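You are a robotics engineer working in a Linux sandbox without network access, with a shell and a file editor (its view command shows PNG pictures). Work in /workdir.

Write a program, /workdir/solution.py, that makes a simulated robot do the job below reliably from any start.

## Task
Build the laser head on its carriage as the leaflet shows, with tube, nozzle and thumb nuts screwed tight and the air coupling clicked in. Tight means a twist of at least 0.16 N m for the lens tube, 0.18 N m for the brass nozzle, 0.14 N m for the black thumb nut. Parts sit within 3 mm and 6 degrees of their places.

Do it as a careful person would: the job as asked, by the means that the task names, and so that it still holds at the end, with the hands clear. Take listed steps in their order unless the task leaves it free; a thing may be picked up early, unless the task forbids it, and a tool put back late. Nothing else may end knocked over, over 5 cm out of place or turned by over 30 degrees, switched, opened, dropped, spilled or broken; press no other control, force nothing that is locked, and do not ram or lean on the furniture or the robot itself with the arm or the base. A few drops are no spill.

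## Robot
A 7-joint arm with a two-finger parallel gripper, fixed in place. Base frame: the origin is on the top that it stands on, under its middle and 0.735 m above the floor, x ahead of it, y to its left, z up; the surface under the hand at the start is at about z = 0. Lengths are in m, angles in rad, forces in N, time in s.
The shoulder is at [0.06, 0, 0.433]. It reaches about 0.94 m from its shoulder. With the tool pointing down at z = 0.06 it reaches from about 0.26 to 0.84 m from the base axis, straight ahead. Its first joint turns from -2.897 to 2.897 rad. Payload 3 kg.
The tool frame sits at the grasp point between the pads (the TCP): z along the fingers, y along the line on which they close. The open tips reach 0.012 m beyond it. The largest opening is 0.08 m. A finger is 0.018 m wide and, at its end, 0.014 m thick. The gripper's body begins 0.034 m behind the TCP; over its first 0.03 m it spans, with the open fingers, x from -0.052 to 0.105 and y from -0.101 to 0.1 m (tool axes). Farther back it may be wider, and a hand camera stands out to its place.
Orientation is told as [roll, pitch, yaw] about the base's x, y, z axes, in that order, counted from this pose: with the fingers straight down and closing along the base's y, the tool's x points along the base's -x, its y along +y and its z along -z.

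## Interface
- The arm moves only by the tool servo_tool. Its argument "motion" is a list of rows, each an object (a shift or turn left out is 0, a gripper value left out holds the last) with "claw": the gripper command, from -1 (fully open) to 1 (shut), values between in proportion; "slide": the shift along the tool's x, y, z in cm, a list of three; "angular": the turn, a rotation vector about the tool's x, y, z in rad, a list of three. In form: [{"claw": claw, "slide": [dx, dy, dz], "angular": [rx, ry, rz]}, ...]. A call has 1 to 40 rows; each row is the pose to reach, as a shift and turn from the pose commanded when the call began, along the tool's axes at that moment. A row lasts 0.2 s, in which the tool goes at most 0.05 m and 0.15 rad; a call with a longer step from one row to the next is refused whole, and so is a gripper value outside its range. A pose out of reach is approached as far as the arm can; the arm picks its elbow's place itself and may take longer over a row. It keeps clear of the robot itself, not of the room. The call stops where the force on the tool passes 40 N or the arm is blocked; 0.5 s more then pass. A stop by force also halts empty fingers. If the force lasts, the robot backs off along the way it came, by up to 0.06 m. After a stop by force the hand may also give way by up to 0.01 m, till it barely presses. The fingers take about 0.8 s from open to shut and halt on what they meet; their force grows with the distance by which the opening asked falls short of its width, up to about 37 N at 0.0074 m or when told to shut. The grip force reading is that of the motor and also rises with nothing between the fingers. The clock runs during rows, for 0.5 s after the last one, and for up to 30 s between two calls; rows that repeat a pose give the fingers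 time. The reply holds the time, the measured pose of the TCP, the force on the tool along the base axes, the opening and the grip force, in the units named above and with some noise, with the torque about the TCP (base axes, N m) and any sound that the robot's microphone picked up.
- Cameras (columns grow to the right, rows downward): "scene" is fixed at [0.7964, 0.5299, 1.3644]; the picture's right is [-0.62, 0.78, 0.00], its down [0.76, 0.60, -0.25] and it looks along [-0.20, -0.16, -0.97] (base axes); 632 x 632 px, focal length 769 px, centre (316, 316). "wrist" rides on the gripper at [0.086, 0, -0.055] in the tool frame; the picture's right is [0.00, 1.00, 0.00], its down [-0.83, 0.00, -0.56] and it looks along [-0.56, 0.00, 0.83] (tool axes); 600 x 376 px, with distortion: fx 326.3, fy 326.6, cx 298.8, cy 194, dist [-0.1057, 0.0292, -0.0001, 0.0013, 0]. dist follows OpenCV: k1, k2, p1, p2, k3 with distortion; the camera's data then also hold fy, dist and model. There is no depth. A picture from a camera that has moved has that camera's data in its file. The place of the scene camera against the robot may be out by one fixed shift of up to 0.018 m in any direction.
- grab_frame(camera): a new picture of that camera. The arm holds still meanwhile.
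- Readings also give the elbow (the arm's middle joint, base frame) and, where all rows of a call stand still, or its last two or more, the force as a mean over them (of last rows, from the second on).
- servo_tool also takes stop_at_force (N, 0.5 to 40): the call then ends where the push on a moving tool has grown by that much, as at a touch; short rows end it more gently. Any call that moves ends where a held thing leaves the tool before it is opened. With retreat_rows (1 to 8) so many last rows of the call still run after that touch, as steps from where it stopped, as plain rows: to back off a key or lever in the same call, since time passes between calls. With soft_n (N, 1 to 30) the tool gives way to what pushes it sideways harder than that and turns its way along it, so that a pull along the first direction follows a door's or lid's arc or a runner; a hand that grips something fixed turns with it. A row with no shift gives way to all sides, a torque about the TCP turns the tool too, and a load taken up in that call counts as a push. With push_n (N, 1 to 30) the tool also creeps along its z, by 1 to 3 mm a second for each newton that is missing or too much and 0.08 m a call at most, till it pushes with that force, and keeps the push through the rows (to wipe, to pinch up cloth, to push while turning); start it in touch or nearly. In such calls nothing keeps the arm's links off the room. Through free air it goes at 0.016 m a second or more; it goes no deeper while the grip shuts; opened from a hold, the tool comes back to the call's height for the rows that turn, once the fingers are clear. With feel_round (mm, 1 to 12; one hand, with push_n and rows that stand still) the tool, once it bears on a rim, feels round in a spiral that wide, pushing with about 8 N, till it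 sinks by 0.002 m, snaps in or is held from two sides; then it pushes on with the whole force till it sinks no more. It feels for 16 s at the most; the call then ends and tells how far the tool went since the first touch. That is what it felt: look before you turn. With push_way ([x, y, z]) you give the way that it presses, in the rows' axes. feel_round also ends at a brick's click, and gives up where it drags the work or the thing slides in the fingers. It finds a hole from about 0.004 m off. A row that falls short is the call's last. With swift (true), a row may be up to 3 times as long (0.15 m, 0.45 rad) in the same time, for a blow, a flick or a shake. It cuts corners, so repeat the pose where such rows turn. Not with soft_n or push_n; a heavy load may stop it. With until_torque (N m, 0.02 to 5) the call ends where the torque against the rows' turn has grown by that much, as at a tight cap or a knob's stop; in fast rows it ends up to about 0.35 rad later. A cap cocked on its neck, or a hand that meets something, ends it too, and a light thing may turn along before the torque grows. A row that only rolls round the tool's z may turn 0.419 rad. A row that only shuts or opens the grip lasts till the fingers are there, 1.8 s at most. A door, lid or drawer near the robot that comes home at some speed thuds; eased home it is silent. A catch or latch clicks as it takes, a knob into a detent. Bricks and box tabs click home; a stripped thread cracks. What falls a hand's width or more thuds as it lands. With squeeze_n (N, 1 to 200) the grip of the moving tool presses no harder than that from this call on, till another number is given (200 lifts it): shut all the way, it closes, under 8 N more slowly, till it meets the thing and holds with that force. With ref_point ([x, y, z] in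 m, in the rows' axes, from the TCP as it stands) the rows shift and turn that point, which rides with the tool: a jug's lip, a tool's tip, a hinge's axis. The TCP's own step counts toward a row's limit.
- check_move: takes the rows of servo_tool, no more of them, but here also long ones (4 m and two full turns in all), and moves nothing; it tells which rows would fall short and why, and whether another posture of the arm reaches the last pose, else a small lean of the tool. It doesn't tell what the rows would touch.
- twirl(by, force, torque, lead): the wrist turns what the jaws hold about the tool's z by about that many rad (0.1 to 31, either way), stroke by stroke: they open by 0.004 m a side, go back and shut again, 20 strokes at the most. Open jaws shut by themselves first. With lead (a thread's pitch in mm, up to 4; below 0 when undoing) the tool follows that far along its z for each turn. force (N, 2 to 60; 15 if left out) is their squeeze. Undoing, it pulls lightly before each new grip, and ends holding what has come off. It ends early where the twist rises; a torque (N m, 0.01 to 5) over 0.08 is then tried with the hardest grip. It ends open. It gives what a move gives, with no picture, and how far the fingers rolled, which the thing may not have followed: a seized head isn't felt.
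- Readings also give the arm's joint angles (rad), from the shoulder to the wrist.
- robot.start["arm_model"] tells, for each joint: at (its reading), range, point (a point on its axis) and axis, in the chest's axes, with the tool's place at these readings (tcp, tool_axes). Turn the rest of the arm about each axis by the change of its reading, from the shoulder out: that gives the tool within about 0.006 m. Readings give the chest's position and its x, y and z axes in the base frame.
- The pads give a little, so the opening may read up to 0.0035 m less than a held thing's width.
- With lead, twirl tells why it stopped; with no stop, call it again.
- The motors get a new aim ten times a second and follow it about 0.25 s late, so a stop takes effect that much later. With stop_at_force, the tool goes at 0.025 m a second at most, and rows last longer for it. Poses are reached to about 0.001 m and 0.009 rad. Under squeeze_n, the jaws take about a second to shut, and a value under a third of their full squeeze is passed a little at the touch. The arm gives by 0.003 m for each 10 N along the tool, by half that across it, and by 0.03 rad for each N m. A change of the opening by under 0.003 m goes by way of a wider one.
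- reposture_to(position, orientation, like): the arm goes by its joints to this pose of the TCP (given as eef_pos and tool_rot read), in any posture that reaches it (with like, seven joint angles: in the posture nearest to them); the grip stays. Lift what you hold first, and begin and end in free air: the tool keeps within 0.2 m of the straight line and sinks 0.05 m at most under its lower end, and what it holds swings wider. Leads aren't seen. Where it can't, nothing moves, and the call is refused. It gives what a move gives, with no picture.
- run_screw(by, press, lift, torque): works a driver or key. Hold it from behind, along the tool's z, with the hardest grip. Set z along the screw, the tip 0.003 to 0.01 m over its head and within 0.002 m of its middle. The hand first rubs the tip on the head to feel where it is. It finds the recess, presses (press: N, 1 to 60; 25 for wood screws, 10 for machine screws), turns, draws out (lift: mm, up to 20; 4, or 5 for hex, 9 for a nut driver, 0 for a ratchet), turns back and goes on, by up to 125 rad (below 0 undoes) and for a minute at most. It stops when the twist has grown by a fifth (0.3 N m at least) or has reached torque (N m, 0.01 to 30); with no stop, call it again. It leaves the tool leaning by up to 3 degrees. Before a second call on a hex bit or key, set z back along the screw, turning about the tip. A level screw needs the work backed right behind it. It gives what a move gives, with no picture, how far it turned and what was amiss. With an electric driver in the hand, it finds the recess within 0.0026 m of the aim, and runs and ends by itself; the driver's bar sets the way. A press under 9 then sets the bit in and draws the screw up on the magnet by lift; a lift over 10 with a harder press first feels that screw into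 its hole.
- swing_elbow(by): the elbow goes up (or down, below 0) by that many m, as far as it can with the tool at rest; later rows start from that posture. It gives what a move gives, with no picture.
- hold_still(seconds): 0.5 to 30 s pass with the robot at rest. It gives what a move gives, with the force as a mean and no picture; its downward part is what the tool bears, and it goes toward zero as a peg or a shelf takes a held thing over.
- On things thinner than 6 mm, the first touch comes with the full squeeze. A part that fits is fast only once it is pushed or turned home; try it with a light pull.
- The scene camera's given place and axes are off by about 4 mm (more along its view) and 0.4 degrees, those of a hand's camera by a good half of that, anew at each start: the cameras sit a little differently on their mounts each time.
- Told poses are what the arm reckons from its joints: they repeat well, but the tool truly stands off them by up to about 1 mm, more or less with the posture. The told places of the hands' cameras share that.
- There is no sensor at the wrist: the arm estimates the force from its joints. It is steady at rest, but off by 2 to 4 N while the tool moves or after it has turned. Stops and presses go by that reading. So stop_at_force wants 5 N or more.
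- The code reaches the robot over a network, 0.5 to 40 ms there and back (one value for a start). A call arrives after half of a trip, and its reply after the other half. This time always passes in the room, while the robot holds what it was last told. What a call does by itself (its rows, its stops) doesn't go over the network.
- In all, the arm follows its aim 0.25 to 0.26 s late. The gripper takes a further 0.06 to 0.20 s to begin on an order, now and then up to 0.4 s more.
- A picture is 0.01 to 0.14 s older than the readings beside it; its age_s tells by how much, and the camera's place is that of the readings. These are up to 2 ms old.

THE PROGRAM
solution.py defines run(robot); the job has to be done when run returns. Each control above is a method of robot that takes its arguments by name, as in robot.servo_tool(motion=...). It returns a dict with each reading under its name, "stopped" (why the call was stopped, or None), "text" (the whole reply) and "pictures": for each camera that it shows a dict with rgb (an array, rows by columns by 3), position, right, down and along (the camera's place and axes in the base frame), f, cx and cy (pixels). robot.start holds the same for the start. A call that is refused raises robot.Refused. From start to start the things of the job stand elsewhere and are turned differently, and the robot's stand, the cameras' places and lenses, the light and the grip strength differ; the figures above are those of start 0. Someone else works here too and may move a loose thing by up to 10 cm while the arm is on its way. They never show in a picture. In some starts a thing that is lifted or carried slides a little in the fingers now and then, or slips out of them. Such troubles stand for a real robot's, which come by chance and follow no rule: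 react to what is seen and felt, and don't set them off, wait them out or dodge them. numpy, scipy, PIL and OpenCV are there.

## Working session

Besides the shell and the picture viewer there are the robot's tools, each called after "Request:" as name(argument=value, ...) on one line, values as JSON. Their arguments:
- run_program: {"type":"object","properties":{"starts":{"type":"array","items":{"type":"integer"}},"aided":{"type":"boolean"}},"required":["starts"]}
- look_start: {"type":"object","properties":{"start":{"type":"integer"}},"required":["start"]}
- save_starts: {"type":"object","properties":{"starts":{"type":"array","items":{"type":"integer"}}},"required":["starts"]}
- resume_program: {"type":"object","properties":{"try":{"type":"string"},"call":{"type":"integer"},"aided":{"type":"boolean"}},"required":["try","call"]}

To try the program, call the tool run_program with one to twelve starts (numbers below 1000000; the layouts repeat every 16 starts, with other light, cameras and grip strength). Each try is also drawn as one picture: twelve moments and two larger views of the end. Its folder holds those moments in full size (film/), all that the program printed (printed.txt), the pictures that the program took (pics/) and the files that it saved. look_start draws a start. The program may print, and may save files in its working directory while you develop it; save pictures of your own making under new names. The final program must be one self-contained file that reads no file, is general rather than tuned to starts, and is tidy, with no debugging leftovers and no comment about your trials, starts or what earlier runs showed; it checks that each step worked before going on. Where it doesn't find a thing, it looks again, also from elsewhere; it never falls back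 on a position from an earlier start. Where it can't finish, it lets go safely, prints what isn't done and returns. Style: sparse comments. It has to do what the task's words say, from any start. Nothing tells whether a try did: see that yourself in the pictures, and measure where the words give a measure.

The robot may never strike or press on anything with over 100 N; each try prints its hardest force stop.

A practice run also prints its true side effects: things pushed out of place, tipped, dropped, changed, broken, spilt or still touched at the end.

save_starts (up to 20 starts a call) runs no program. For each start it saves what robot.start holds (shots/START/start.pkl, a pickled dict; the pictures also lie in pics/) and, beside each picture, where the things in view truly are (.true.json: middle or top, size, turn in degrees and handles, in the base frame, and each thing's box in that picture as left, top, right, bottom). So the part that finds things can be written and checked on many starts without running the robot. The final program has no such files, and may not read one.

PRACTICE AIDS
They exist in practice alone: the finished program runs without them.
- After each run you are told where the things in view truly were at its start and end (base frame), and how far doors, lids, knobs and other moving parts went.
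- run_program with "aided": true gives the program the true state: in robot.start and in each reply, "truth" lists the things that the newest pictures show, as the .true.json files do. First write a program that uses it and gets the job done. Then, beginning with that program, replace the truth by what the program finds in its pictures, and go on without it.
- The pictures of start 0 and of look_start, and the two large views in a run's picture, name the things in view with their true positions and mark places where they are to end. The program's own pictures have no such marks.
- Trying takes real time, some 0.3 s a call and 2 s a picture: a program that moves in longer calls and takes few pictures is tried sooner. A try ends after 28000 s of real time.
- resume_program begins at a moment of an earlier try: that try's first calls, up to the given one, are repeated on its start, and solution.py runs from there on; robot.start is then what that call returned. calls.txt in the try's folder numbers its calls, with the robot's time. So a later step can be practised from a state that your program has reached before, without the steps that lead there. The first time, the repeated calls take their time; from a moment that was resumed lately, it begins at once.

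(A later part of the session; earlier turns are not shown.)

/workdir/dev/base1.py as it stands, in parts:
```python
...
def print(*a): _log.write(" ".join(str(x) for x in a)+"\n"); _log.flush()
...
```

View /workdir/runs/045_start1103/film.png

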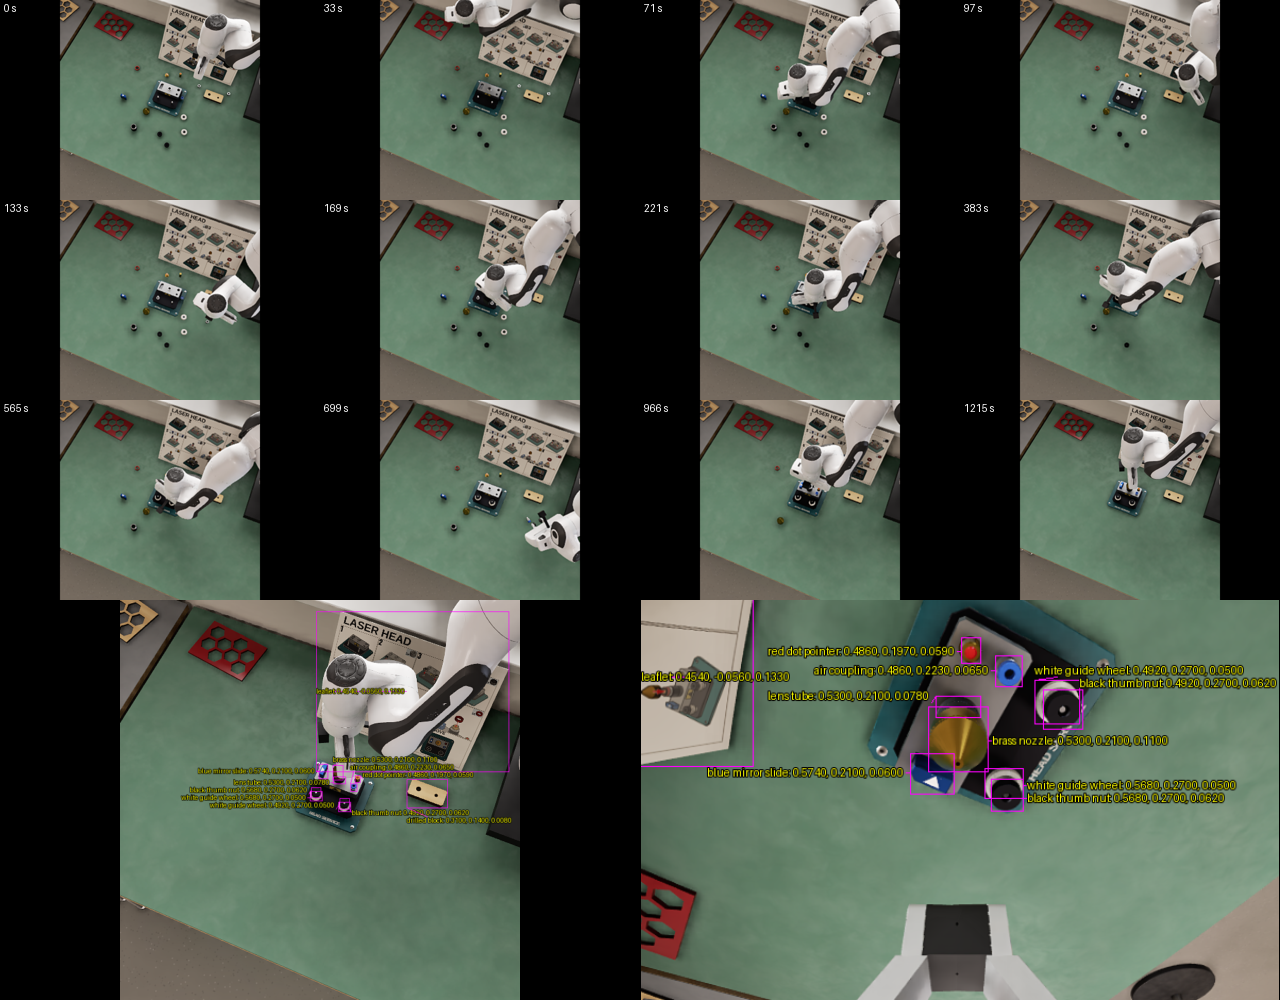

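```bash
cd /workdir && cmp solution.py bak/clean_0248.py && echo same && wc -l solution.py && grep -nE "open\(|pickle|np\.load|imread|imwrite|truth|savez|np\.save" solution.py; python3 -c "import ast;ast.parse(open('solution.py').read());print('ok')"; ls runs | tail -15; ls runs/045_start1096
```

```text
same
2050 solution.py
ok
044_start1020
044_start1036
044_start1052
045_start1096
045_start1097
045_start1098
045_start1099
045_start1100
045_start1101
045_start1102
045_start1103
045_start1104
045_start1105
045_start1106
045_start1107
calls.txt
film
film.png
pics
printed.txt
solution.py
```

```bash
cd /workdir && for d in runs/045_start*; do echo "$d calls=$(wc -l < $d/calls.txt) printed=$(wc -c < $d/printed.txt)"; done; head -30 runs/045_start1096/calls.txt | cut -c1-200; grep -n "#" solution.py | cut -c1-170
```

```text
runs/045_start1096 calls=314 printed=0
runs/045_start1097 calls=378 printed=0
runs/045_start1098 calls=361 printed=0
runs/045_start1099 calls=327 printed=0
runs/045_start1100 calls=330 printed=0
runs/045_start1101 calls=372 printed=0
runs/045_start1102 calls=323 printed=0
runs/045_start1103 calls=400 printed=0
runs/045_start1104 calls=351 printed=0
runs/045_start1105 calls=337 printed=0
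runs/045_start1106 calls=343 printed=0
runs/045_start1107 calls=353 printed=0
1 3.8 s reposture_to
2 5.2 s servo_tool
3 5.2 s grab_frame
4 9.0 s reposture_to
5 9.8 s servo_tool
6 9.8 s grab_frame
7 13.0 s reposture_to
8 13.0 s grab_frame
9 16.0 s reposture_to
10 16.0 s grab_frame
11 28.7 s reposture_to
12 28.7 s grab_frame
13 34.5 s reposture_to
14 34.5 s grab_frame
15 37.8 s reposture_to
16 37.8 s grab_frame
17 42.4 s servo_tool
18 45.5 s reposture_to
19 47.3 s servo_tool
20 47.3 s grab_frame
21 52.7 s servo_tool
22 54.0 s servo_tool
23 56.7 s reposture_to
24 56.7 s grab_frame
25 59.6 s servo_tool
26 62.2 s servo_tool
27 63.5 s servo_tool
28 65.3 s servo_tool
29 67.2 s reposture_to
30 68.7 s servo_tool
17:# ---------------------------------------------------------------- geometry
90:# ---------------------------------------------------------------- pictures
242:# ---------------------------------------------------------------- the carriage
243:# Its frame: origin on the bench under its middle, x to the right and y to the back as the leaflet draws it.
374:# ---------------------------------------------------------------- the parts
565:# How much a pixel's look speaks for a material, against its being background.
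566:#                     green shade  red  blue  brass white grey  dark  teal
738:# ---------------------------------------------------------------- the hand among its obstacles
889:# ---------------------------------------------------------------- the arm
891:# Balls on the side of the forearm: how far toward the elbow (as a share), how far out, and their radius.
1060:# ---------------------------------------------------------------- what stands where, and the ways between
1450:# ---------------------------------------------------------------- picking up and putting down
1452:# For each kind: the TCP's height over the foot of an upright part, and the stretch of it that the pads can hold.
1457:# The tool's tilts at picking up and at putting down that tip a part over by about a quarter turn.
1459:# `then` is the tilt at which to put the part down if it cannot go to its place as it is.
1834:# ---------------------------------------------------------------- the job
1836:# Heights of the part's foot: `entry` where it meets its place, `start` where a push or a turn has to take over,
1837:# `seat` where it ends. `torque` is the twist that makes a thread tight;
1838:# at the opening `span` the fingertips meet the part's top.
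1876:            # With the wrist wound back, the first stroke catches the thread before the fingers let go.
```

```bash
cd /workdir && sed -n 1,90p solution.py && sed -n 1830,2050p solution.py
```

```text
"""Builds the laser head on its carriage in the order that the leaflet shows."""
from collections import namedtuple
from contextlib import suppress
from functools import lru_cache
from itertools import chain, compress, cycle

import cv2
import numpy as np
from scipy import ndimage, optimize
from scipy.sparse import csgraph
from scipy.spatial.transform import Rotation

MM = 0.001
UP = np.array([0.0, 0.0, 1.0])


# ---------------------------------------------------------------- geometry

def unit(v):
    return v / np.maximum(np.linalg.norm(v, axis=-1, keepdims=True), 1e-12)


def wrap(angle):
    return (angle + np.pi) % (2 * np.pi) - np.pi


def turn(vector):
    return cv2.Rodrigues(np.asarray(vector, float))[0]


def turn_z(angle):
    c, s = np.cos(angle), np.sin(angle)
    return np.array([[c, -s, 0], [s, c, 0], [0, 0, 1.0]])


def turn_onto(a, b):
    """The least turn that takes one direction to the other."""
    return turn(unit(np.cross(a, b)) * np.arccos(np.clip(a @ b, -1, 1)))


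def heading(angle):
    return np.array([np.cos(angle), np.sin(angle), 0.0])


def bearing(v):
    return float(np.arctan2(v[1], v[0]))


def at_height(p, z):
    return np.array([p[0], p[1], z])


def apart(a, b):
    return float(np.hypot(a[0] - b[0], a[1] - b[1]))


def circle(centre, radius, count):
    """Points and tangents of a level circle."""
    a = (np.arange(count) + 0.5) * 2 * np.pi / count
    out = np.c_[np.cos(a), np.sin(a), 0 * a]
    return np.asarray(centre) + radius * out, np.c_[-out[:, 1], out[:, 0], 0 * a]


def along_edges(corners, step, closed=True):
    """Points and tangents along a polygon."""
    corners = np.asarray(corners, float)
    ends = np.roll(corners, -1, 0) if closed else corners[1:]
    points, tangents = [], []
    for a, b in zip(corners, ends):
        n = max(1, int(np.linalg.norm(b - a) / step))
        points.append(a + np.outer((np.arange(n) + 0.5) / n, b - a))
        tangents.append(np.tile(unit(b - a), (n, 1)))
    return np.vstack(points), np.vstack(tangents)


def octagon(x, y0, y1, cut, z):
    return np.array([[-x + cut, y0, z], [x - cut, y0, z], [x, y0 + cut, z], [x, y1 - cut, z],
                     [x - cut, y1, z], [-x + cut, y1, z], [-x, y1 - cut, z], [-x, y0 + cut, z]])


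def behind_box(points, eye, low, high):
    """Which points the box hides from the eye."""
    d = eye - points
    d = np.where(np.abs(d) < 1e-9, 1e-9, d)
    a, b = (np.asarray(low) - points) / d, (np.asarray(high) - points) / d
    enter, leave = np.minimum(a, b).max(-1), np.maximum(a, b).min(-1)
    return (enter < leave) & (leave > 1e-3) & (enter < 1)


# ---------------------------------------------------------------- pictures
            self.put_down(grip.then)
        raise Trouble(f"the {kind} could not be gripped from above")


# ---------------------------------------------------------------- the job

# Heights of the part's foot: `entry` where it meets its place, `start` where a push or a turn has to take over,
# `seat` where it ends. `torque` is the twist that makes a thread tight;
# at the opening `span` the fingertips meet the part's top.
Step = namedtuple("Step", "name kind xy entry start seat torque span")
SIDES = (("left", STUDS[0]), ("right", STUDS[1]))
STEPS = [Step(f"{side} spacer", "spacer", xy, 0.066, 0.034, 0.034, 0, 0.0115) for side, xy in SIDES]
STEPS += [Step(f"{side} wheel", "wheel", xy, 0.066, 0.044, 0.044, 0, 0.014) for side, xy in SIDES]
STEPS += [Step(f"{side} thumb nut", "nut", xy, 0.066, 0.062, 0.0555, 0.14, 0.014) for side, xy in SIDES]
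STEPS += [Step("air coupling", "coupling", AIR_HOLE, 0.060, 0.056, 0.050, 0, 0.002),
          Step("pointer", "pointer", POINTER_HOLE, 0.060, 0.042, 0.042, 0, 0.002),
          Step("mirror slide", "slide", SLOT, 0.060, 0.042, 0.042, 0, 0.002),
          Step("lens tube", "tube", BOSS, 0.068, 0.064, 0.060, 0.16, 0.012),
          Step("lens", "lens", BOSS, 0.096, 0.090, 0.090, 0, 0.004),
          Step("seal ring", "ring", BOSS, 0.105, 0.096, 0.096, 0, 0.02),
          Step("nozzle", "nozzle", BOSS, 0.105, 0.0935, 0.0895, 0.18, 0.001)]
PITCH = 1.0


class Job(Hand):
    """Fits the parts. `centre` is where the hand has felt the place of the present one to be."""

    def __init__(self, robot):
        super().__init__(robot)
        self.centre, self.felt_errors = None, [0.0006]

    def part_at(self, step, foot):
        return Part(step.kind, at_height(self.centre, foot + SHAPES[step.kind].height / 2), self.ground.frame)

    def roomiest(self, poses, opening):
        room = np.minimum(self.room(poses, opening, load=NO_LOAD), 0.008)
        effort = np.array([self.arm.effort(pose) for pose in poses])
        return poses[np.argmax(200 * room - effort - 10 * ~self.reachable(poses, slack=0.15))]

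    def insert(self, step):
        """Lowers the held part into its place as far as it goes without a push or a turn."""
        arm, ground = self.arm, self.ground
        yaws = ground.yaw + np.radians(np.arange(0, 360, 10))
        if step.kind == "slide":
            yaws = [ground.yaw - bearing(TOOL_DOWN @ self.held.axes[:, 0])]
        elif step.torque:
            # With the wrist wound back, the first stroke catches the thread before the fingers let go.
            yaws = arm.kin.azimuth(ground.spot(step.xy, 0)) + arm.kin.middle + np.radians(np.arange(90, 131, 10))
        poses = [self.holding_at(ground.spot(step.xy, step.start), yaw) for yaw in yaws]
        yaw = self.roomiest(poses, self.held_opening + 0.008).yaw

        def at(z):
            return self.holding_at(ground.spot(step.xy, z), yaw)

        self.centre = ground.spot(step.xy, 0)
        self.carry(at(step.entry + 0.016))
        shift, share = self.measure_hold()
        if share > 0.35 and np.abs(shift).max() < 0.002:
            self.hold(self.held.moved(self.held.middle + shift, self.held.axes))
        arm.feel(at(step.entry + 0.005), 5, 0.004) or arm.feel(at(step.start - 0.003))
        for _ in range(3):
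            self.check_fingers()
            self.centre = arm.tcp + arm.axes @ (self.held.foot * (1, 0, 1))
            if self.centre[2] < step.start + 0.0013:
                return
            captive = "held from two sides" in arm.press(6, 4, feel_round=4)
            if self.held_now().foot[2] > self.centre[2] - 0.0015:
                break
        self.check_fingers()
        if not captive:
            arm.move(arm.pose.shifted((step.entry + 0.016 - step.start) * UP), 0.01)
            raise Trouble(f"the {step.name} did not go in")

    def screw(self, step):
        """Turns the part down its thread; True if it came tight."""
        arm, margins = self.arm, [1.8, 1.6, 1.4]
        self.hold(None)
        for squeeze in [15] + 7 * [28]:
            before = arm.tcp[2]
            text = self.twirl(step, 1, force=squeeze, torque=margins[0] * step.torque)
            lost = "hold nothing" in text or arm.opening < self.held_opening - 0.004
            if abs(arm.opening - self.held_opening - 0.008) > 0.003:
                self.let_go(0.008)
            self.ease_wrist()
            if "rose to the torque" in text:
                return not lost
            if before - arm.tcp[2] < 0.0005:
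                margins.pop(0)
            if lost or not margins:
                break
        return False

    def ease_wrist(self):
        """Centres the open fingers on the part and turns them till the last joint is off its stops."""
        arm = self.arm
        angle = arm.state["joint angles"][6]
        excess = angle - np.clip(angle, *arm.kin.limits[6] + (0.6, -0.6))
        arm.move(Pose(at_height(self.centre, arm.tcp[2]), arm.pose.yaw + excess))

    def twirl(self, step, sense, **options):
        text = self.arm.call("twirl", by=31 * sense, lead=PITCH * sense, **options)["text"]
        self.arm.resync()
        return text

    def click(self, step):
        """Pushes the coupling home; True if it went all the way and then stands a light pull."""
        arm = self.arm
        for force in (15, 22, 22):
            snapped = "snap" in arm.press(force, 10)
            home = arm.pose
            fast = arm.feel(home.shifted(0.008 * UP), 6, 0.001) and arm.tcp[2] < home.p[2] + 0.004
            if fast and (snapped or self.held_now().foot[2] < step.seat + 0.0012):
                return True
            arm.move(self.holding_at(self.ground.spot(step.xy, self.held_now().foot[2]), home.yaw))
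        return False

    def fasten(self, step):
        """Makes the inserted part fast if it has to be, and lets go; True if that worked."""
        if step.torque:
            return self.screw(step)
        fast = step.kind != "coupling" or self.click(step)
        self.let_go(0.008)
        return fast

    def feel_foot(self, step):
        """The height of the foot of what stands in the place, by a light touch on its top; None if nothing does."""
        arm, height = self.arm, SHAPES[step.kind].height + TIP

        def at(z):
            return arm.pose.at(at_height(self.centre, z + height))

        arm.move(arm.pose.at(at_height(arm.tcp, max(at(step.entry + 0.004).p[2], arm.tcp[2]))), 0.015)
        arm.jaws(step.span)
        arm.move(at(step.entry + 0.004), 0.005)
        touched = arm.feel(at(step.seat + 0.005), 5, 0.004) or arm.feel(at(step.seat - 0.004))
        foot = arm.tcp[2] - height
        arm.move(at(step.entry + 0.008), 0.015)
        return foot if touched else None

    def take_back(self, step, foot):
        """Takes a part that does not sit right out of its place again; False if the fingers do not find it there."""
        arm, part = self.arm, self.part_at(step, foot)
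        pose = self.roomiest(next(grip_choices(part))[0], 2 * part.shape.radius + 0.008)
        width, _ = squeezed(part, pose.axes[:, 1])
        above = pose.shifted((step.entry - foot + part.shape.height + 0.004) * UP)
        self.travel(above, width + 0.008)
        if not self.close_on(part, pose, width):
            self.centre = arm.tcp
            arm.jaws(width + 0.008)
            arm.move(above, 0.01)
            return False
        for _ in range(7 if step.torque else 3):
            if not arm.feel(arm.pose.at(above.p), 8):
                self.check_fingers()
                return True
            if step.torque:
                self.twirl(step, -1, force=40)
                arm.jaws(0, squeeze_n=SQUEEZE)
        self.let_go(0.008)
        raise Trouble(f"the {step.name} is stuck")

    def sits_right(self, step, fast):
        """Checks the part by touch, again if need be, as a touch may push it home; if it fails it is taken back."""
        for last_touch in (False, True, True):
            foot = self.feel_foot(step)
            if foot is None:
                break
            if fast and abs(foot - step.seat - np.median(self.felt_errors)) < 0.0019:
                self.felt_errors.append(foot - step.seat)
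                return True
            if last_touch and self.take_back(step, foot):
                break
        return False

    def install(self, step):
        """Fits one part, and tries again from wherever a failure has left it."""
        self.centre, self.fallen, self.failed = self.ground.spot(step.xy, 0), False, []
        placed, fast, trouble = False, step.start == step.seat, None
        for _ in range(9):
            try:
                if placed:
                    if self.sits_right(step, fast):
                        self.ground.fitted.append(self.part_at(step, step.seat))
                        return
                    placed, self.fallen, trouble = False, True, Trouble(f"the {step.name} does not sit right")
                if self.held:
                    self.put_aside()
                self.fetch(step.kind)
                self.insert(step)
                placed, fast = True, self.fasten(step)
            except Dropped as dropped:
                placed, trouble = apart(self.arm.tcp, self.centre) < 0.015, dropped
            except Trouble as other:
                trouble = other
        raise trouble

    def withdraw(self):
        """Leaves the hand empty and well above the work."""
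        arm = self.arm
        if self.held:
            with suppress(Trouble):
                self.put_aside()
        if self.held:
            arm.feel(arm.pose.at(at_height(arm.tcp, headroom(arm.pose.tilt))), 5, 0.004)
            self.let_go(0.008)
        if self.ground:
            self.back_out()
        arm.feel(arm.pose.at(at_height(arm.tcp, max(arm.tcp[2], 0.24))), 10, 0.005)


def run(robot):
    job, left = Job(robot), list(STEPS)
    try:
        job.survey([step.kind for step in STEPS])
        while left:
            job.install(left[0])
            left.pop(0)
    except Exception as trouble:
        print(f"Stopped: {trouble}. Not fitted: {', '.join(step.name for step in left)}.")
    with suppress(Trouble):
        job.withdraw()
```

```bash
cd /workdir && sed -n 886,1060p solution.py; ls dev; cat dev/build.sh; grep -n "twirl" runs/045_start1096/calls.txt; tail -20 runs/045_start1096/calls.txt
```

```text
        return best[1], best[2], best[0]


# ---------------------------------------------------------------- the arm

# Balls on the side of the forearm: how far toward the elbow (as a share), how far out, and their radius.
FOREARM_BULGE = [(0.0, 0.08, 0.055), (0.25, 0.07, 0.05), (0.5, 0.04, 0.06)]


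class Trouble(Exception):
    """A step did not work."""


class Kinematics:
    def __init__(self, start):
        model = start["arm_model"]
        origin, frame = np.array(start["chest position"]), np.array(start["chest axes"]).T
        self.zero, self.limits = np.array(model["at"]), np.array(model["range"])
        self.points = origin + np.array(model["point"]) @ frame.T
        self.axes = unit(np.array(model["axis"]) @ frame.T)
        self.tcp = origin + frame @ np.array(model["tcp"])
        self.tool = Rotation.from_euler("xyz", start["tool_rot"]).as_matrix() @ TOOL_DOWN
        self.shoulder, self.middle = self.points[0], -self.limits[6].mean()

    def forward(self, q):
        """TCP, tool axes, joint points and joint axes for each row of joint angles."""
        frame, shift = np.tile(np.eye(3), (len(q), 1, 1)), np.zeros((len(q), 3))
        points, axes = [], []
        for k in range(7):
            points.append(shift + frame @ self.points[k])
            axes.append(frame @ self.axes[k])
            frame = frame @ Rotation.from_rotvec(np.outer(q[:, k] - self.zero[k], self.axes[k])).as_matrix()
            shift = points[-1] - frame @ self.points[k]
        return shift + frame @ self.tcp, frame @ self.tool, np.stack(points, 1), np.stack(axes, 1)

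    def azimuth(self, p):
        return bearing(p - self.shoulder)

    def twist(self, pose):
        """The tool's yaw against the arm's direction, as the last joint has to give it."""
        return self.middle + wrap(pose.yaw - self.azimuth(pose.p) - self.middle)

    def strain(self, pose):
        """Grows from 0 as the last joint nears its stops."""
        return 8 * max(0.0, abs(self.twist(pose) - self.middle) - 2.5)

    def solve(self, poses, slack=0.06, like=None):
        """Postures for the poses, elbow-up or like a given one: whether each is in reach, and its angles."""
        goal, goal_axes = np.array([pose.p for pose in poses]), np.array([pose.axes for pose in poses])
        q = [[self.azimuth(pose.p), 0.6, 0, 2.0, 0, 0.6, -self.twist(pose)] for pose in poses] if like is None else like
        low, high = self.limits[:, 0] + slack, self.limits[:, 1] - slack
        low[3] = 0.6
        for _ in range(40):
            q = np.clip(q, low, high)
            tcp, tool, points, axes = self.forward(q)
            miss = np.c_[goal - tcp, 0.3 * Rotation.from_matrix(goal_axes @ tool.transpose(0, 2, 1)).as_rotvec()]
            if np.abs(miss).max() < 2e-4:
                break
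            slope = np.concatenate([np.cross(axes, tcp[:, None] - points), 0.3 * axes], 2)
            mobility = np.tile([1, 1, 0.15, 1, 1, 1, 1], (len(q), 1))
            for _ in range(2):
                free = slope * mobility[..., None]
                square = free.transpose(0, 2, 1) @ free + 1e-5 * np.eye(6)
                step = (free @ np.linalg.solve(square, miss[..., None]))[..., 0] * mobility
                mobility = mobility * ~((q <= low) & (step < 0) | (q >= high) & (step > 0))
            q = q + step / np.maximum(1, np.abs(step).max(1, keepdims=True) / 0.3)
        return np.abs(miss).max(1) < 8e-4, q

    def link_gap(self, q, solids):
        """For each posture the distance of the forearm and wrist from the solids and from the bench."""
        _, tool, points, axes = self.forward(q)
        wrist, forearm, side, flange = points[:, 4], points[:, 3] - points[:, 4], axes[:, 5], points[:, 6]
        balls = [(wrist, 0.085), (flange, 0.06)] + [(wrist + t * forearm, 0.075) for t in (0.25, 0.5, 0.75)]
        balls += [(wrist + t * forearm + out * side, r) for t, out, r in FOREARM_BULGE]
        balls += [(flange - back * tool[:, :, 2], 0.055) for back in (0.07, 0.11, 0.15)]
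        least = np.full(len(q), 0.1)
        for middle, radius in balls:
            least = np.minimum(least, middle[:, 2] - radius)
            for solid in solids:
                least = np.minimum(least, solid.distance(middle) - radius)
        return least


class Arm:
    """Moves the tool and keeps track of the pose that it was last told."""

    def __init__(self, robot):
        self.robot, self.state = robot, robot.start
        self.kin = Kinematics(robot.start)
        self.fix = np.zeros(6)
        self.resync()

    @property
    def tcp(self):
        return np.array(self.state["eef_pos"], float)

    @property
    def axes(self):
        return Rotation.from_euler("xyz", self.state["tool_rot"]).as_matrix() @ TOOL_DOWN

    @property
    def opening(self):
        return float(self.state["opening"])

    @property
    def pose(self):
        """The told pose, without any roll."""
        level = self.aim_axes @ TOOL_DOWN
        yaw = bearing(level[:, 1]) - np.pi / 2
        tilt = float(np.arctan2(-level[2, 0], level[2, 2]))
        return Pose(self.aim, yaw, tilt if abs(tilt) > 0.03 else 0.0)

    def effort(self, pose):
        return 0.3 * abs(self.kin.twist(pose) - self.kin.twist(self.pose)) + self.kin.strain(pose)

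    def resync(self):
        self.aim, self.aim_axes = self.tcp, self.axes

    def call(self, name, **arguments):
        try:
            self.state = getattr(self.robot, name)(**arguments)
        except self.robot.Refused as refusal:
            raise Trouble(f"{name} was refused ({refusal})") from refusal
        return self.state

    def arrived(self, goal):
        if self.state["stopped"] or "out of reach" in self.state["text"] or np.linalg.norm(self.tcp - goal.p) > 0.008:
            self.resync()
            return False
        self.aim, self.aim_axes = goal.p.copy(), goal.axes
        return True

    def move(self, goal, pace=0.03, **options):
        """Goes straight to the goal, so far in each row; True if it got there."""
        poses = between(self.pose, goal, pace)
        for first in range(0, len(poses), 40):
            some = poses[first:first + 40]
            rows = [{"slide": ((pose.p - self.aim) @ self.aim_axes * 100).tolist(),
                     "angular": Rotation.from_matrix(self.aim_axes.T @ pose.axes).as_rotvec().tolist()}
                    for pose in some]
            self.call("servo_tool", motion=rows, **options)
            if not self.arrived(some[-1]):
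                return False
        return True

    def swing(self, goal, posture, halvings=2):
        """Goes to the goal by the joints, which all turn evenly, in halves if need be; True if it got there."""
        orientation = Rotation.from_matrix(goal.axes @ TOOL_DOWN).as_euler("xyz")
        try:
            self.call("reposture_to", position=goal.p.tolist(), orientation=orientation.tolist(), like=posture.tolist())
        except Trouble:
            halfway = (posture + self.state["joint angles"]) / 2
            tcp, axes, _, _ = self.kin.forward(halfway[None])
            legs = ((Frame(tcp[0], axes[0]), halfway), (goal, posture))
            return halvings > 0 and all(self.swing(*leg, halvings - 1) for leg in legs)
        return self.arrived(goal)

    def feel(self, goal, force=5.0, pace=0.002):
        """Goes slowly toward the goal; True if it touched something on the way."""
        return not self.move(goal, pace, stop_at_force=force)

    def press(self, force, rows, **options):
        self.call("servo_tool", motion=[{}] * rows, push_n=force, **options)
        self.resync()
        return self.state["text"]

    def jaws(self, opening, **options):
        self.call("servo_tool", motion=[{"claw": float(np.clip(1 - opening / 0.04, -1, 1))}], **options)

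    def look(self):
        picture = self.robot.grab_frame(camera="wrist")["pictures"]["wrist"]
        return View(picture, self.fix, (self.tcp, self.axes, self.opening))


# ---------------------------------------------------------------- what stands where, and the ways between
ba0.py
base0.py
base1.py
build.sh
cam.py
car.pkl
cfg.py
cfg2.py
cl.sh
collect.py
dbg.py
det.pkl
droptest.py
e1.py
e2.py
e3.py
e4.py
e5.py
e6.py
e7.py
e8.py
e9.py
ed.py
ev.py
evall.py
evnear.py
evr.py
evv.py
exp.py
geo.py
geo_t.py
layouts.pkl
laytest.py
lib.py
main.py
mc.py
mknear.py
mkstate.py
near.pkl
sheet.py
state.py
sum.sh
t1.py
t10.py
t11.py
t12.py
t13.py
t14.py
t15.py
t16.py
t17.py
t18.py
t19.py
t2.py
t20.py
t21.py
t22.py
t23.py
t24.py
t25.py
t26.py
t27.py
t28.py
t29.py
t3.py
t30.py
t31.py
t32.py
t33.py
t34.py
t35.py
t36.py
t37.py
t38.py
t39.py
t4.py
t40.py
t41.py
t42.py
t43.py
t44.py
t45.py
t46.py
t47.py
t48.py
t49.py
t5.py
t50.py
t51.py
t52.py
t53.py
t54.py
t55.py
t56.py
t57.py
t58.py
t6.py
t7.py
t8.py
t9.py
t_car.py
#!/bin/bash
# build.sh [extra files]: concatenates src into solution.py
cd /workdir; cat src/[0-9]*.py "$@" > solution.py; python3 -m py_compile solution.py && wc -l solution.py
112:112 270.4 s twirl
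115:115 333.1 s twirl
118:118 359.1 s twirl
140:140 451.9 s twirl
143:143 516.2 s twirl
146:146 541.7 s twirl
228:228 740.2 s twirl
231:231 779.5 s twirl
302:302 953.1 s twirl
305:305 992.4 s twirl
295 874.6 s servo_tool
296 875.9 s servo_tool
297 877.5 s servo_tool
298 880.2 s reposture_to
299 880.2 s grab_frame
300 881.8 s servo_tool
301 884.6 s servo_tool
302 953.1 s twirl
303 954.0 s servo_tool
304 956.0 s servo_tool
305 992.4 s twirl
306 993.3 s servo_tool
307 994.0 s servo_tool
308 995.7 s servo_tool
309 997.5 s servo_tool
310 998.2 s servo_tool
311 999.9 s servo_tool
312 1001.5 s servo_tool
313 1002.9 s servo_tool
314 1006.8 s servo_tool
```

View /workdir/runs/045_start1096/film.png

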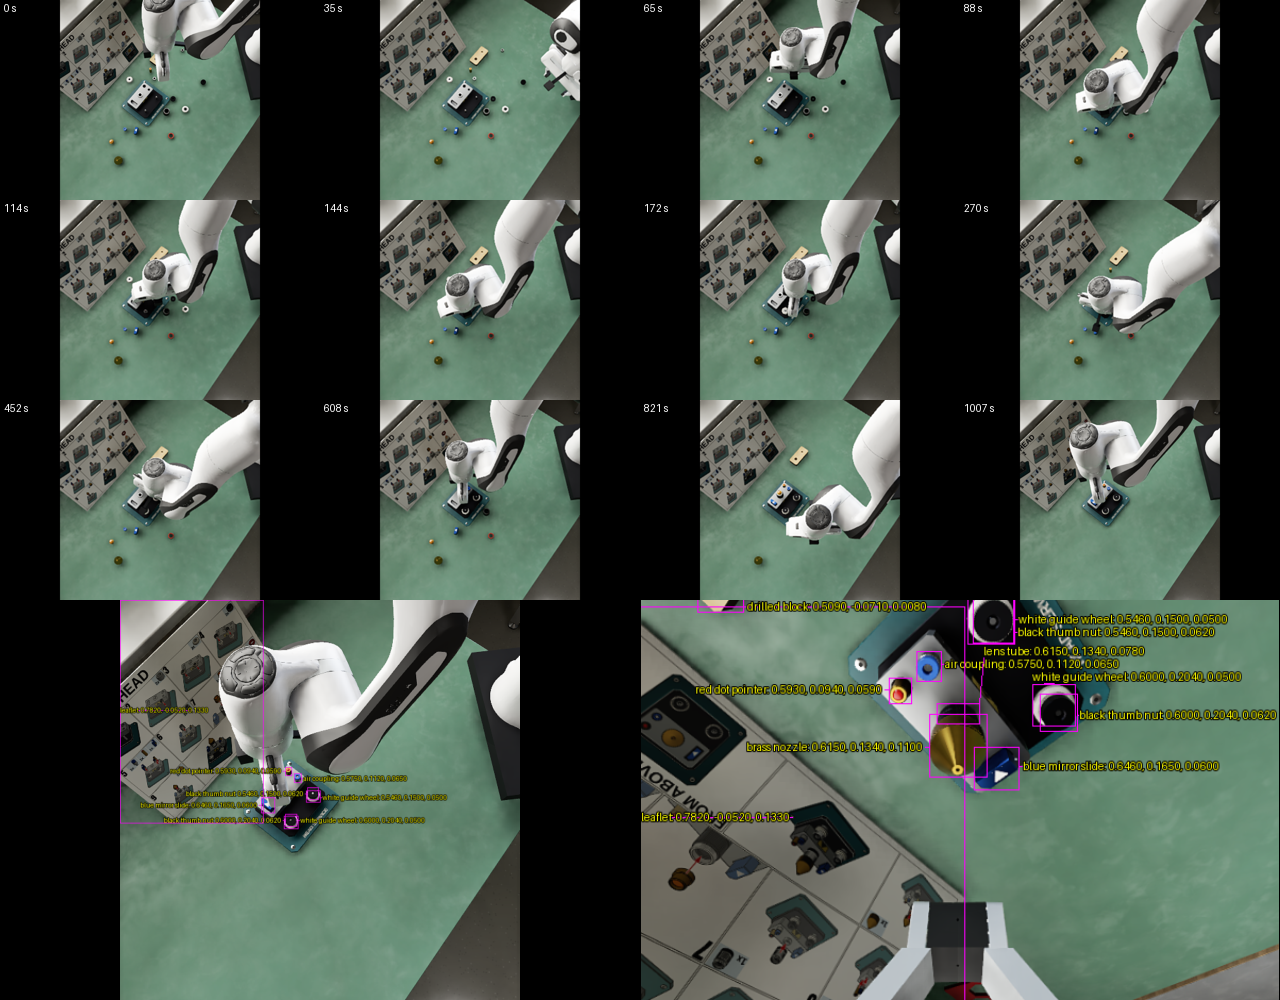

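```bash
cd /workdir && sed -n 1450,1832p solution.py
```

```text
# ---------------------------------------------------------------- picking up and putting down

# For each kind: the TCP's height over the foot of an upright part, and the stretch of it that the pads can hold.
GRIPS = {"spacer": (13.7, 0, 10), "wheel": (13.7, 3, 8.5), "nut": (14.5, 4, 13), "pointer": (32, 0, 34),
         "coupling": (27, 10.5, 24), "slide": (33, 0, 36), "tube": (30, 4, 28), "lens": (19, 0, 15),
         "ring": (13.7, 0, 8.5), "nozzle": (14.5, 0, 15)}
SQUEEZE, LEAST_ROOM, WIDEST = 30, 0.002, 0.08
# The tool's tilts at picking up and at putting down that tip a part over by about a quarter turn.
TIPPINGS = [(0.9, -0.62), (0.85, -0.54), (0.78, -0.46)]
# `then` is the tilt at which to put the part down if it cannot go to its place as it is.
Grip = namedtuple("Grip", "pose width opening room then")


class Dropped(Trouble):
    """The part is no longer in the fingers."""


def headroom(tilt):
    """How high the TCP has to be for the hand to clear a level surface."""
    return max(hang(FINGER, tilt) + 0.0015, hang(HAND_BODY, tilt) + 0.004)


def hang(points, tilt):
    """How far under the TCP these points of the tool's frame reach."""
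    return -(points @ Pose(np.zeros(3), 0, tilt).axes[2]).min()


def squeezed(part, way):
    """The part's width between fingers that close about this way, and the direction in which they then bear on it."""
    shares = way @ part.axes
    if part.kind == "slide" or abs(shares[2]) > 0.7:
        k = np.abs(shares).argmax()
        return (0.012, 0.030, part.shape.height)[k], np.sign(shares[k]) * part.axes[:, k]
    return 2 * part.shape.radius, unit(way - shares[2] * part.axes[:, 2])


def hull_points(part):
    if part.kind == "slide":
        points = box_points((-0.006, -0.015, 0), (0.006, 0.015, part.shape.height), 0.008)
    else:
        points = np.vstack([circle((0, 0, z * MM), r * MM, 12)[0]
                            for z0, z1, r0, r1, _ in part.shape.bands for z, r in ((z0, r0), (z1, r1))])
    return part.foot + points @ part.axes.T


def resting(part):
    """The part as it comes to rest on the bench when it is let go."""
    axis = part.axes[:, 2]
    rest = "upright" if axis[2] > 0.7 else "inverted" if axis[2] < -0.7 else "lying"
    lying = unit(heading(bearing(axis)) - np.tan(part.shape.dip) * UP)
    axes = turn_onto(axis, {"upright": UP, "inverted": -UP, "lying": lying}[rest]) @ part.axes
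    part = part.moved(part.middle, axes, rest)
    return part.moved(part.middle - hull_points(part)[:, 2].min() * UP, axes)


def facing(part):
    """The bearing of a lying part or of the slide's arrow; None if the part can be gripped from any side."""
    if part.rest == "lying":
        return bearing(part.axes[:, 2])
    return bearing(part.axes[:, 0]) if part.kind == "slide" else None


def grip_yaws(part, step):
    if facing(part) is None:
        return np.radians(np.arange(0, 360, step))
    return facing(part) + np.radians(np.arange(0, 360, 180 if part.rest == "lying" else 90))


def pad_hold(part, tcp, axes):
    """How long a stretch of the part lies between the pads."""
    line = part.foot + np.outer(np.arange(*GRIPS[part.kind][1:], 0.5) * MM, part.axes[:, 2])
    x, _, z = ((line - tcp) @ axes).T
    return 0.5 * MM * np.sum((np.abs(x) < 0.0085) & (z < TIP - 0.0005) & (z > -0.006))


def pad_place(part, yaw, tilt, then):
    """Where the pads hold much of the part and the hand clears the bench, now and at the later tilt; or None."""
    hull, axes = hull_points(part), Pose(part.middle, yaw, tilt).axes
    lowest, needed, best = at_height(part.middle, hull[:, 2].min() + headroom(tilt)), headroom(then), (0, None)
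    for along, rise in np.mgrid[-0.02:0.0201:0.001, 0:0.0161:0.002].reshape(2, -1).T:
        tcp = lowest + along * heading(yaw) + rise * UP
        held, fall = pad_hold(part, tcp, axes), max(0, needed - hang((hull - tcp) @ axes, then))
        if held > 0.0045 and fall < 0.005:
            best = max(best, (min(held, 0.014) - fall - 0.02 * abs(along) + 0.002, (along, tcp[2])), key=lambda b: b[0])
    return best[1]


def grip_choices(part):
    """Sets of gripping poses, each with its `then`: first those that bring the part nearer to upright."""
    def poses(tilt, then, about=0.0):
        yaws = about + grip_yaws(part, 12)[:1 if part.rest == "lying" and tilt != then else None]
        if part.rest == "upright":
            return [Pose(part.foot + max(GRIPS[part.kind][0] * MM, headroom(tilt)) * UP, yaw, tilt) for yaw in yaws]
        places = [pad_place(part, yaw, tilt, then) for yaw in yaws[:4]]
        return [Pose(at_height(part.middle, place[1]) + place[0] * heading(yaw), yaw, tilt)
                for yaw, place in zip(yaws, cycle(places)) if place]

    if part.rest != "upright":
        for tilts in TIPPINGS:
            for tilt, then in (tilts, tilts[::-1]) if part.rest == "inverted" else (tilts,):
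                if found := poses(tilt, then):
                    yield found, then
            if part.rest == "lying" and found:
                break
    by_its_ends = part.rest == "lying" and part.shape.dip < 0.3
    for tilts in ((0.0,), (0.2, -0.2, 0.35, -0.35, 0.5, -0.5, 0.62, -0.62, 0.72, 0.82)):
        for about in (0.0, np.pi / 2)[:1 + by_its_ends]:
            if found := [pose for tilt in tilts for pose in poses(tilt, tilt, about)]:
                yield found, None


class Hand(Cell):
    """Handles the parts. `held` is the one in the fingers, in the tool's frame."""

    def __init__(self, robot):
        super().__init__(robot)
        self.held, self.held_opening, self.failed = None, 0.0, []
        self.random = np.random.default_rng(0)

    def locate(self, kind):
        """The part of this kind that is surest on the map; the bench is searched if there is none."""
        def known():
            parts = [part for part in self.parts if part.kind == kind]
            return max(parts, key=lambda part: min(part.votes, 0.6) - 0.2 * apart(part.middle, near), default=None)

        near = self.arm.tcp * (1, 1, 0)
        for distance in (0.22, 0.3, 0.16):
            views = self.sweep(near, distance, [])
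            while not known() and (view := next(views, None)):
                self.note(view)
            if known():
                return known()
            self.fallen = True
        raise Trouble(f"no {kind} was found")

    def best_grip(self, part, poses, then, least=LEAST_ROOM):
        """Of the poses, the one that is in reach, clear of other things, and shows the part on the way in."""
        arm, best = self.arm, (-np.inf, None)
        poses = [pose for pose in poses if self.failures(pose, 0.25) < 2]
        poses = poses and list(compress(poses, self.room(poses, 0, part, NO_LOAD) > least))
        if not poses:
            return None
        ready = [pose.back(STAND_OFF) for pose in poses]
        good = self.reachable(ready, poses) & (self.room(ready, 0.05, part, NO_LOAD) > least)
        seen = self.in_sight(carried(ready, CAMERA_AT[None])[:, 0], part.middle, part)
        for pose, in_view in zip(compress(poses, good), seen[good]):
            width, _ = squeezed(part, pose.axes[:, 1])
            span = width + 2 * abs((part.middle - pose.p) @ pose.axes[:, 1])
            way_in = [pose.back(d) for d in (0, 0.012, 0.025, 0.04)]
            cost = arm.effort(pose) + self.later_strain(part, pose) + self.failures(pose, 0.6)
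            cost += 8 * width + 2 * abs(pose.tilt)
            for opening in (min(span + 0.012, WIDEST), span + 0.006):
                room = min(self.room(way_in, opening, part, NO_LOAD).min(),
                           self.room([pose], (width + span) / 2, part, NO_LOAD)[0])
                merit = 200 * min(room, 0.008) + 60 * (opening - span) + 2 * in_view - cost
                if room > least and merit > best[0]:
                    best = (merit, Grip(pose, width, opening, room, pose.tilt if then is None else then))
        return best[1]

    def failures(self, pose, angle):
        """How often a grip within that angle of this one has failed."""
        return sum(apart(pose.p, other.p) < 0.01 and abs(wrap(pose.yaw - other.yaw)) < angle
                   and abs(pose.tilt - other.tilt) < 0.4 * angle for other in self.failed)

    def later_strain(self, part, pose):
        """What this grip asks of the wrist at the part's place, where the slide goes in only one way round."""
        if part.kind != "slide" or part.rest != "upright":
            return 0.0
        yaw = pose.yaw + self.ground.yaw - bearing(part.axes[:, 0])
        return 2 * self.arm.kin.strain(Pose(self.ground.spot(SLOT, 0), yaw))

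    def corner_grips(self, part, aside):
        """Poses for a part in a tight corner, by a random search.

        They may hold it near the pads' edge, or stand to one side so that the closing fingers draw it out.
        """
        random, yaws, floor = self.random, grip_yaws(part, 1), hull_points(part)[:, 2].min()
        aside *= WIDEST / 2 - part.shape.radius - 0.003
        opening = 2 * (part.shape.radius + aside) + 0.006

        def pose(about, lean, along, rise, side):
            yaw, tilt = yaws[int(about * len(yaws)) % len(yaws)], -0.62 + 1.47 * np.clip(lean, 0, 1)
            offset = turn_z(yaw) @ (0.03 * (along - 0.5), np.copysign(aside, side - 0.5), 0)
            z = floor + headroom(tilt) + max(rise - 0.4, 0) * part.shape.height
            return Pose(at_height(part.middle, z) + offset, yaw, tilt if abs(tilt) > 0.08 else 0.0)

        def merits(tries):
            poses = [pose(*one) for one in tries]
            stages = [[pose.back(d) for pose in poses] for d in (0, 0.018, 0.036, STAND_OFF)]
            room = np.min([self.room(stage, opening, part, NO_LOAD) for stage in stages], 0)
            held = np.array([pad_hold(part, pose.p, pose.axes) for pose in poses])
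            merit = np.minimum(room, 0.0045) + 0.3 * np.minimum(held, 0.008) + 3 * np.minimum(held - 0.0035, 0)
            return merit - 0.003 * np.abs(tries[:, 1:3] - (0.42, 0.5)).sum(1) - 0.03 * ~self.reachable(stages[-1])

        tries = random.random((800, 5))
        scores = merits(tries)
        for count, spread in ((40, 0.1), (40, 0.06), (30, 0.04), (20, 0.03), (15, 0.02), (10, 0.01), (10, 0.01)):
            steps = spread * random.normal(size=(count, 300 // count, 5)) * (0.3, 1, 2, 3, 0)
            steps[:, 0] = 0
            near = tries[np.argsort(-scores)[:count], None] + steps
            scores = merits(near.reshape(-1, 5)).reshape(count, -1)
            tries, scores = near[np.arange(count), scores.argmax(1)], scores.max(1)
        return [one for one in (pose(*one) for one in tries) if pad_hold(part, one.p, one.axes) > 0.003]

    def choose_grip(self, part):
        corners = ((self.corner_grips(part, aside), None, least)
                   for least in (LEAST_ROOM, LEAST_ROOM / 4) for aside in (0, 1))
        grips = (self.best_grip(part, *choice) for choice in chain(grip_choices(part), corners))
        return next(filter(None, grips), None)

    def adjusted(self, grip, old, new):
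        """The grip as it follows the part to where that was seen anew, or None if it no longer does there."""
        by = 0.0 if facing(old) is None else wrap(facing(new) - facing(old))
        pose = Pose(new.middle + turn_z(by) @ (grip.pose.p - old.middle), grip.pose.yaw + by, grip.pose.tilt)
        return self.best_grip(new, [pose], grip.then, min(grip.room, LEAST_ROOM) - 0.001) if abs(by) < 0.3 else None

    def approach(self, part):
        """Brings the open hand before the part; returns the grip that is planned, or None if there is none."""
        for _ in range(15):
            grip = self.choose_grip(part)
            if not grip:
                break
            try:
                self.travel(grip.pose.back(STAND_OFF), grip.opening)
                return grip
            except Trouble:
                self.failed += 2 * [grip.pose]
        return None

    def pick(self, kind):
        """Closes the fingers on a part of this kind; returns the grip, and whether a last look from near showed it."""
        arm, eyes = self.arm, []
        for _ in range(10):
            part = self.locate(kind)
            planned = self.approach(part)
            if not planned:
                part.votes -= 0.3
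                view = len(eyes) < 2 and self.look_at(part.middle, 0.16, part, eyes)
                if not view:
                    self.failed, self.barred = [], []
                    break
                eyes.append(view.eye)
                self.note(view)
                continue
            view = arm.look()
            found = self.note(view)
            there = [other for other in found if other.trust > 0.65 and apart(other.middle, part.middle) < 0.012]
            seen = [other for other in there if (other.kind, other.rest) == (kind, part.rest)]
            grazing = planned.pose.tilt < -0.45 and part.votes > 0.12
            covered = self.in_sight(view.eye, part.outline(view.eye), part).mean() < 0.85
            if seen:
                part, grip = seen[0], self.adjusted(planned, part, seen[0])
                self.forget(part)
                self.sightings.append(part)
            elif (grazing or covered) and not there and part.trust > 0.8:
                grip = planned
            else:
                part.votes, grip = part.votes - 0.3, None
            if not grip:
                self.failed.append(planned.pose)
                continue
            if abs(grip.opening - planned.opening) > 0.001:
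                arm.jaws(grip.opening)
            if arm.move(grip.pose.back(0.04), 0.01) and self.close_on(part, grip.pose, grip.width):
                return grip, bool(seen)
            self.failed.append(grip.pose)
            part.votes -= 0.0 if seen else 0.6
            arm.jaws(grip.opening)
            arm.move(grip.pose.back(STAND_OFF))
        raise Trouble(f"the {kind} could not be picked up")

    def close_on(self, part, pose, width):
        """Goes in to the pose and grips; True if the fingers are then on something of that width."""
        arm = self.arm
        if arm.feel(pose, 8, 0.005):
            return False
        arm.jaws(0, squeeze_n=SQUEEZE)
        if not -0.006 < arm.opening - width < 0.0015:
            return False
        self.take(part)
        return True

    def take(self, part):
        """Notes how the part sits in the fingers, which have squared it to the pads."""
        arm, closing = self.arm, self.arm.axes[:, 1]
        axes = turn_onto(squeezed(part, closing)[1], closing) @ part.axes
        self.hold(part.moved((part.middle - arm.tcp) @ arm.axes * (1, 0, 1), arm.axes.T @ axes))
        self.held_opening = arm.opening
        self.forget(part)

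    def hold(self, part):
        self.held, self.load = part, hull_points(part) if part else NO_LOAD

    def held_at(self, pose):
        return self.held.moved(pose.p + pose.axes @ self.held.middle, pose.axes @ self.held.axes)

    def held_now(self):
        return self.held_at(Frame(self.arm.tcp, self.arm.axes))

    def check_fingers(self):
        arm = self.arm
        if arm.opening < self.held_opening - 0.005 or arm.state["grasp_force"] < 3:
            kind, self.fallen = self.held.kind, True
            self.hold(None)
            raise Dropped(f"the {kind} left the fingers")

    def carry(self, goal):
        try:
            self.travel(goal)
        finally:
            self.check_fingers()

    @property
    def upright_tilt(self):
        """The tool's tilt at which the held part stands upright."""
        axis = self.held.axes[:, 2]
        tilt = float(np.arctan2(axis[0], -axis[2]))
        return tilt if abs(tilt) > 0.03 else 0.0

    def holding_at(self, foot, yaw):
        """The tool's pose that has the held part upright with its foot at that place."""
        pose = Pose(foot, yaw, self.upright_tilt)
        return pose.shifted(-pose.axes @ self.held.foot)

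    def measure_hold(self):
        """How far the part lies along the pads from where it is thought to be, and how well it shows."""
        view, part, axes = self.arm.look(), self.held_now(), self.arm.axes
        before = part.middle
        part.fit([view], [(*0.002 * axes[:, 0], 0, 0, 0), (*0.0005 * axes[:, 1], 0, 0, 0)], (6, 4, 3, 2, 2))
        return (part.middle - before) @ axes, part.share

    def free_place(self, tilt):
        """A near pose for putting the held part on bare bench, where it can then be gripped in the best way."""
        arm, height = self.arm, max(hang(self.load, tilt), headroom(tilt))
        x, y = np.meshgrid(np.arange(-0.45, 0.46, 0.03), np.arange(-0.39, 0.1, 0.03))
        spots = self.ground.origin + np.c_[x.ravel(), y.ravel(), 0 * x.ravel()] @ self.ground.frame.T
        reach = np.linalg.norm((spots - arm.kin.shoulder)[:, :2], axis=1)
        bare = self.bench.at(spots[:, None] + circle((0, 0, 0), 0.05, 8)[0]).min(1) > 0.6
        clear = gap(spots[:, None] + 0.01 * UP, self.solids())
        good = bare & (reach > 0.34) & (reach < 0.72) & (clear > 0.04)
        cost = np.linalg.norm(spots - arm.tcp, axis=1) - 4 * np.minimum(clear, 0.08)
        opening = self.held_opening + 0.016
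        for spot in spots[good][np.argsort(cost[good])][:25]:
            poses = [Pose(spot + height * UP, arm.pose.yaw + by, tilt) for by in np.radians(np.arange(0, 360, 20))]
            poses.sort(key=arm.effort)
            above = [pose.shifted(OVER_PARTS * UP) for pose in poses]
            behind = [pose.back(STAND_OFF) for pose in poses]
            fits = self.reachable(poses, above, behind, slack=0.12)
            fits &= self.room(poses, opening) > min(0.02, height + 0.0035 - headroom(tilt))
            fits &= self.room(behind, opening) > 0.015
            for pose in list(compress(poses, fits))[::2]:
                part = resting(self.held_at(pose))
                if self.best_grip(part, *next(grip_choices(part))):
                    return pose
        raise Trouble("there is no free place on the bench")

    def put_down(self, tilt):
        """Sets the held part on the bench with the tool at that tilt, and draws back."""
        arm, goal = self.arm, self.free_place(tilt)
        self.carry(goal.shifted(0.015 * UP))
        arm.feel(goal.at(at_height(goal.p, max(goal.p[2] - 0.002, headroom(tilt)))))
        part = resting(self.held_now())
        part.votes, part.grain, self.fallen = 0.5, 0.002, True
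        self.let_go(0.014)
        arm.move(arm.pose.back(STAND_OFF))
        self.sightings.append(part)

    def put_aside(self):
        self.put_down(np.clip(self.upright_tilt, -0.62, 0.9))

    def let_go(self, play):
        self.arm.jaws(self.held_opening + play)
        self.hold(None)

    def fetch(self, kind):
        """Ends holding a part of this kind upright, from straight above."""
        for _ in range(8):
            grip, seen = self.pick(kind)
            if seen and self.held.axes[2, 2] < -np.cos(0.03) and abs(self.held.foot[0]) < 0.002:
                return
            self.put_down(grip.then)
        raise Trouble(f"the {kind} could not be gripped from above")
```

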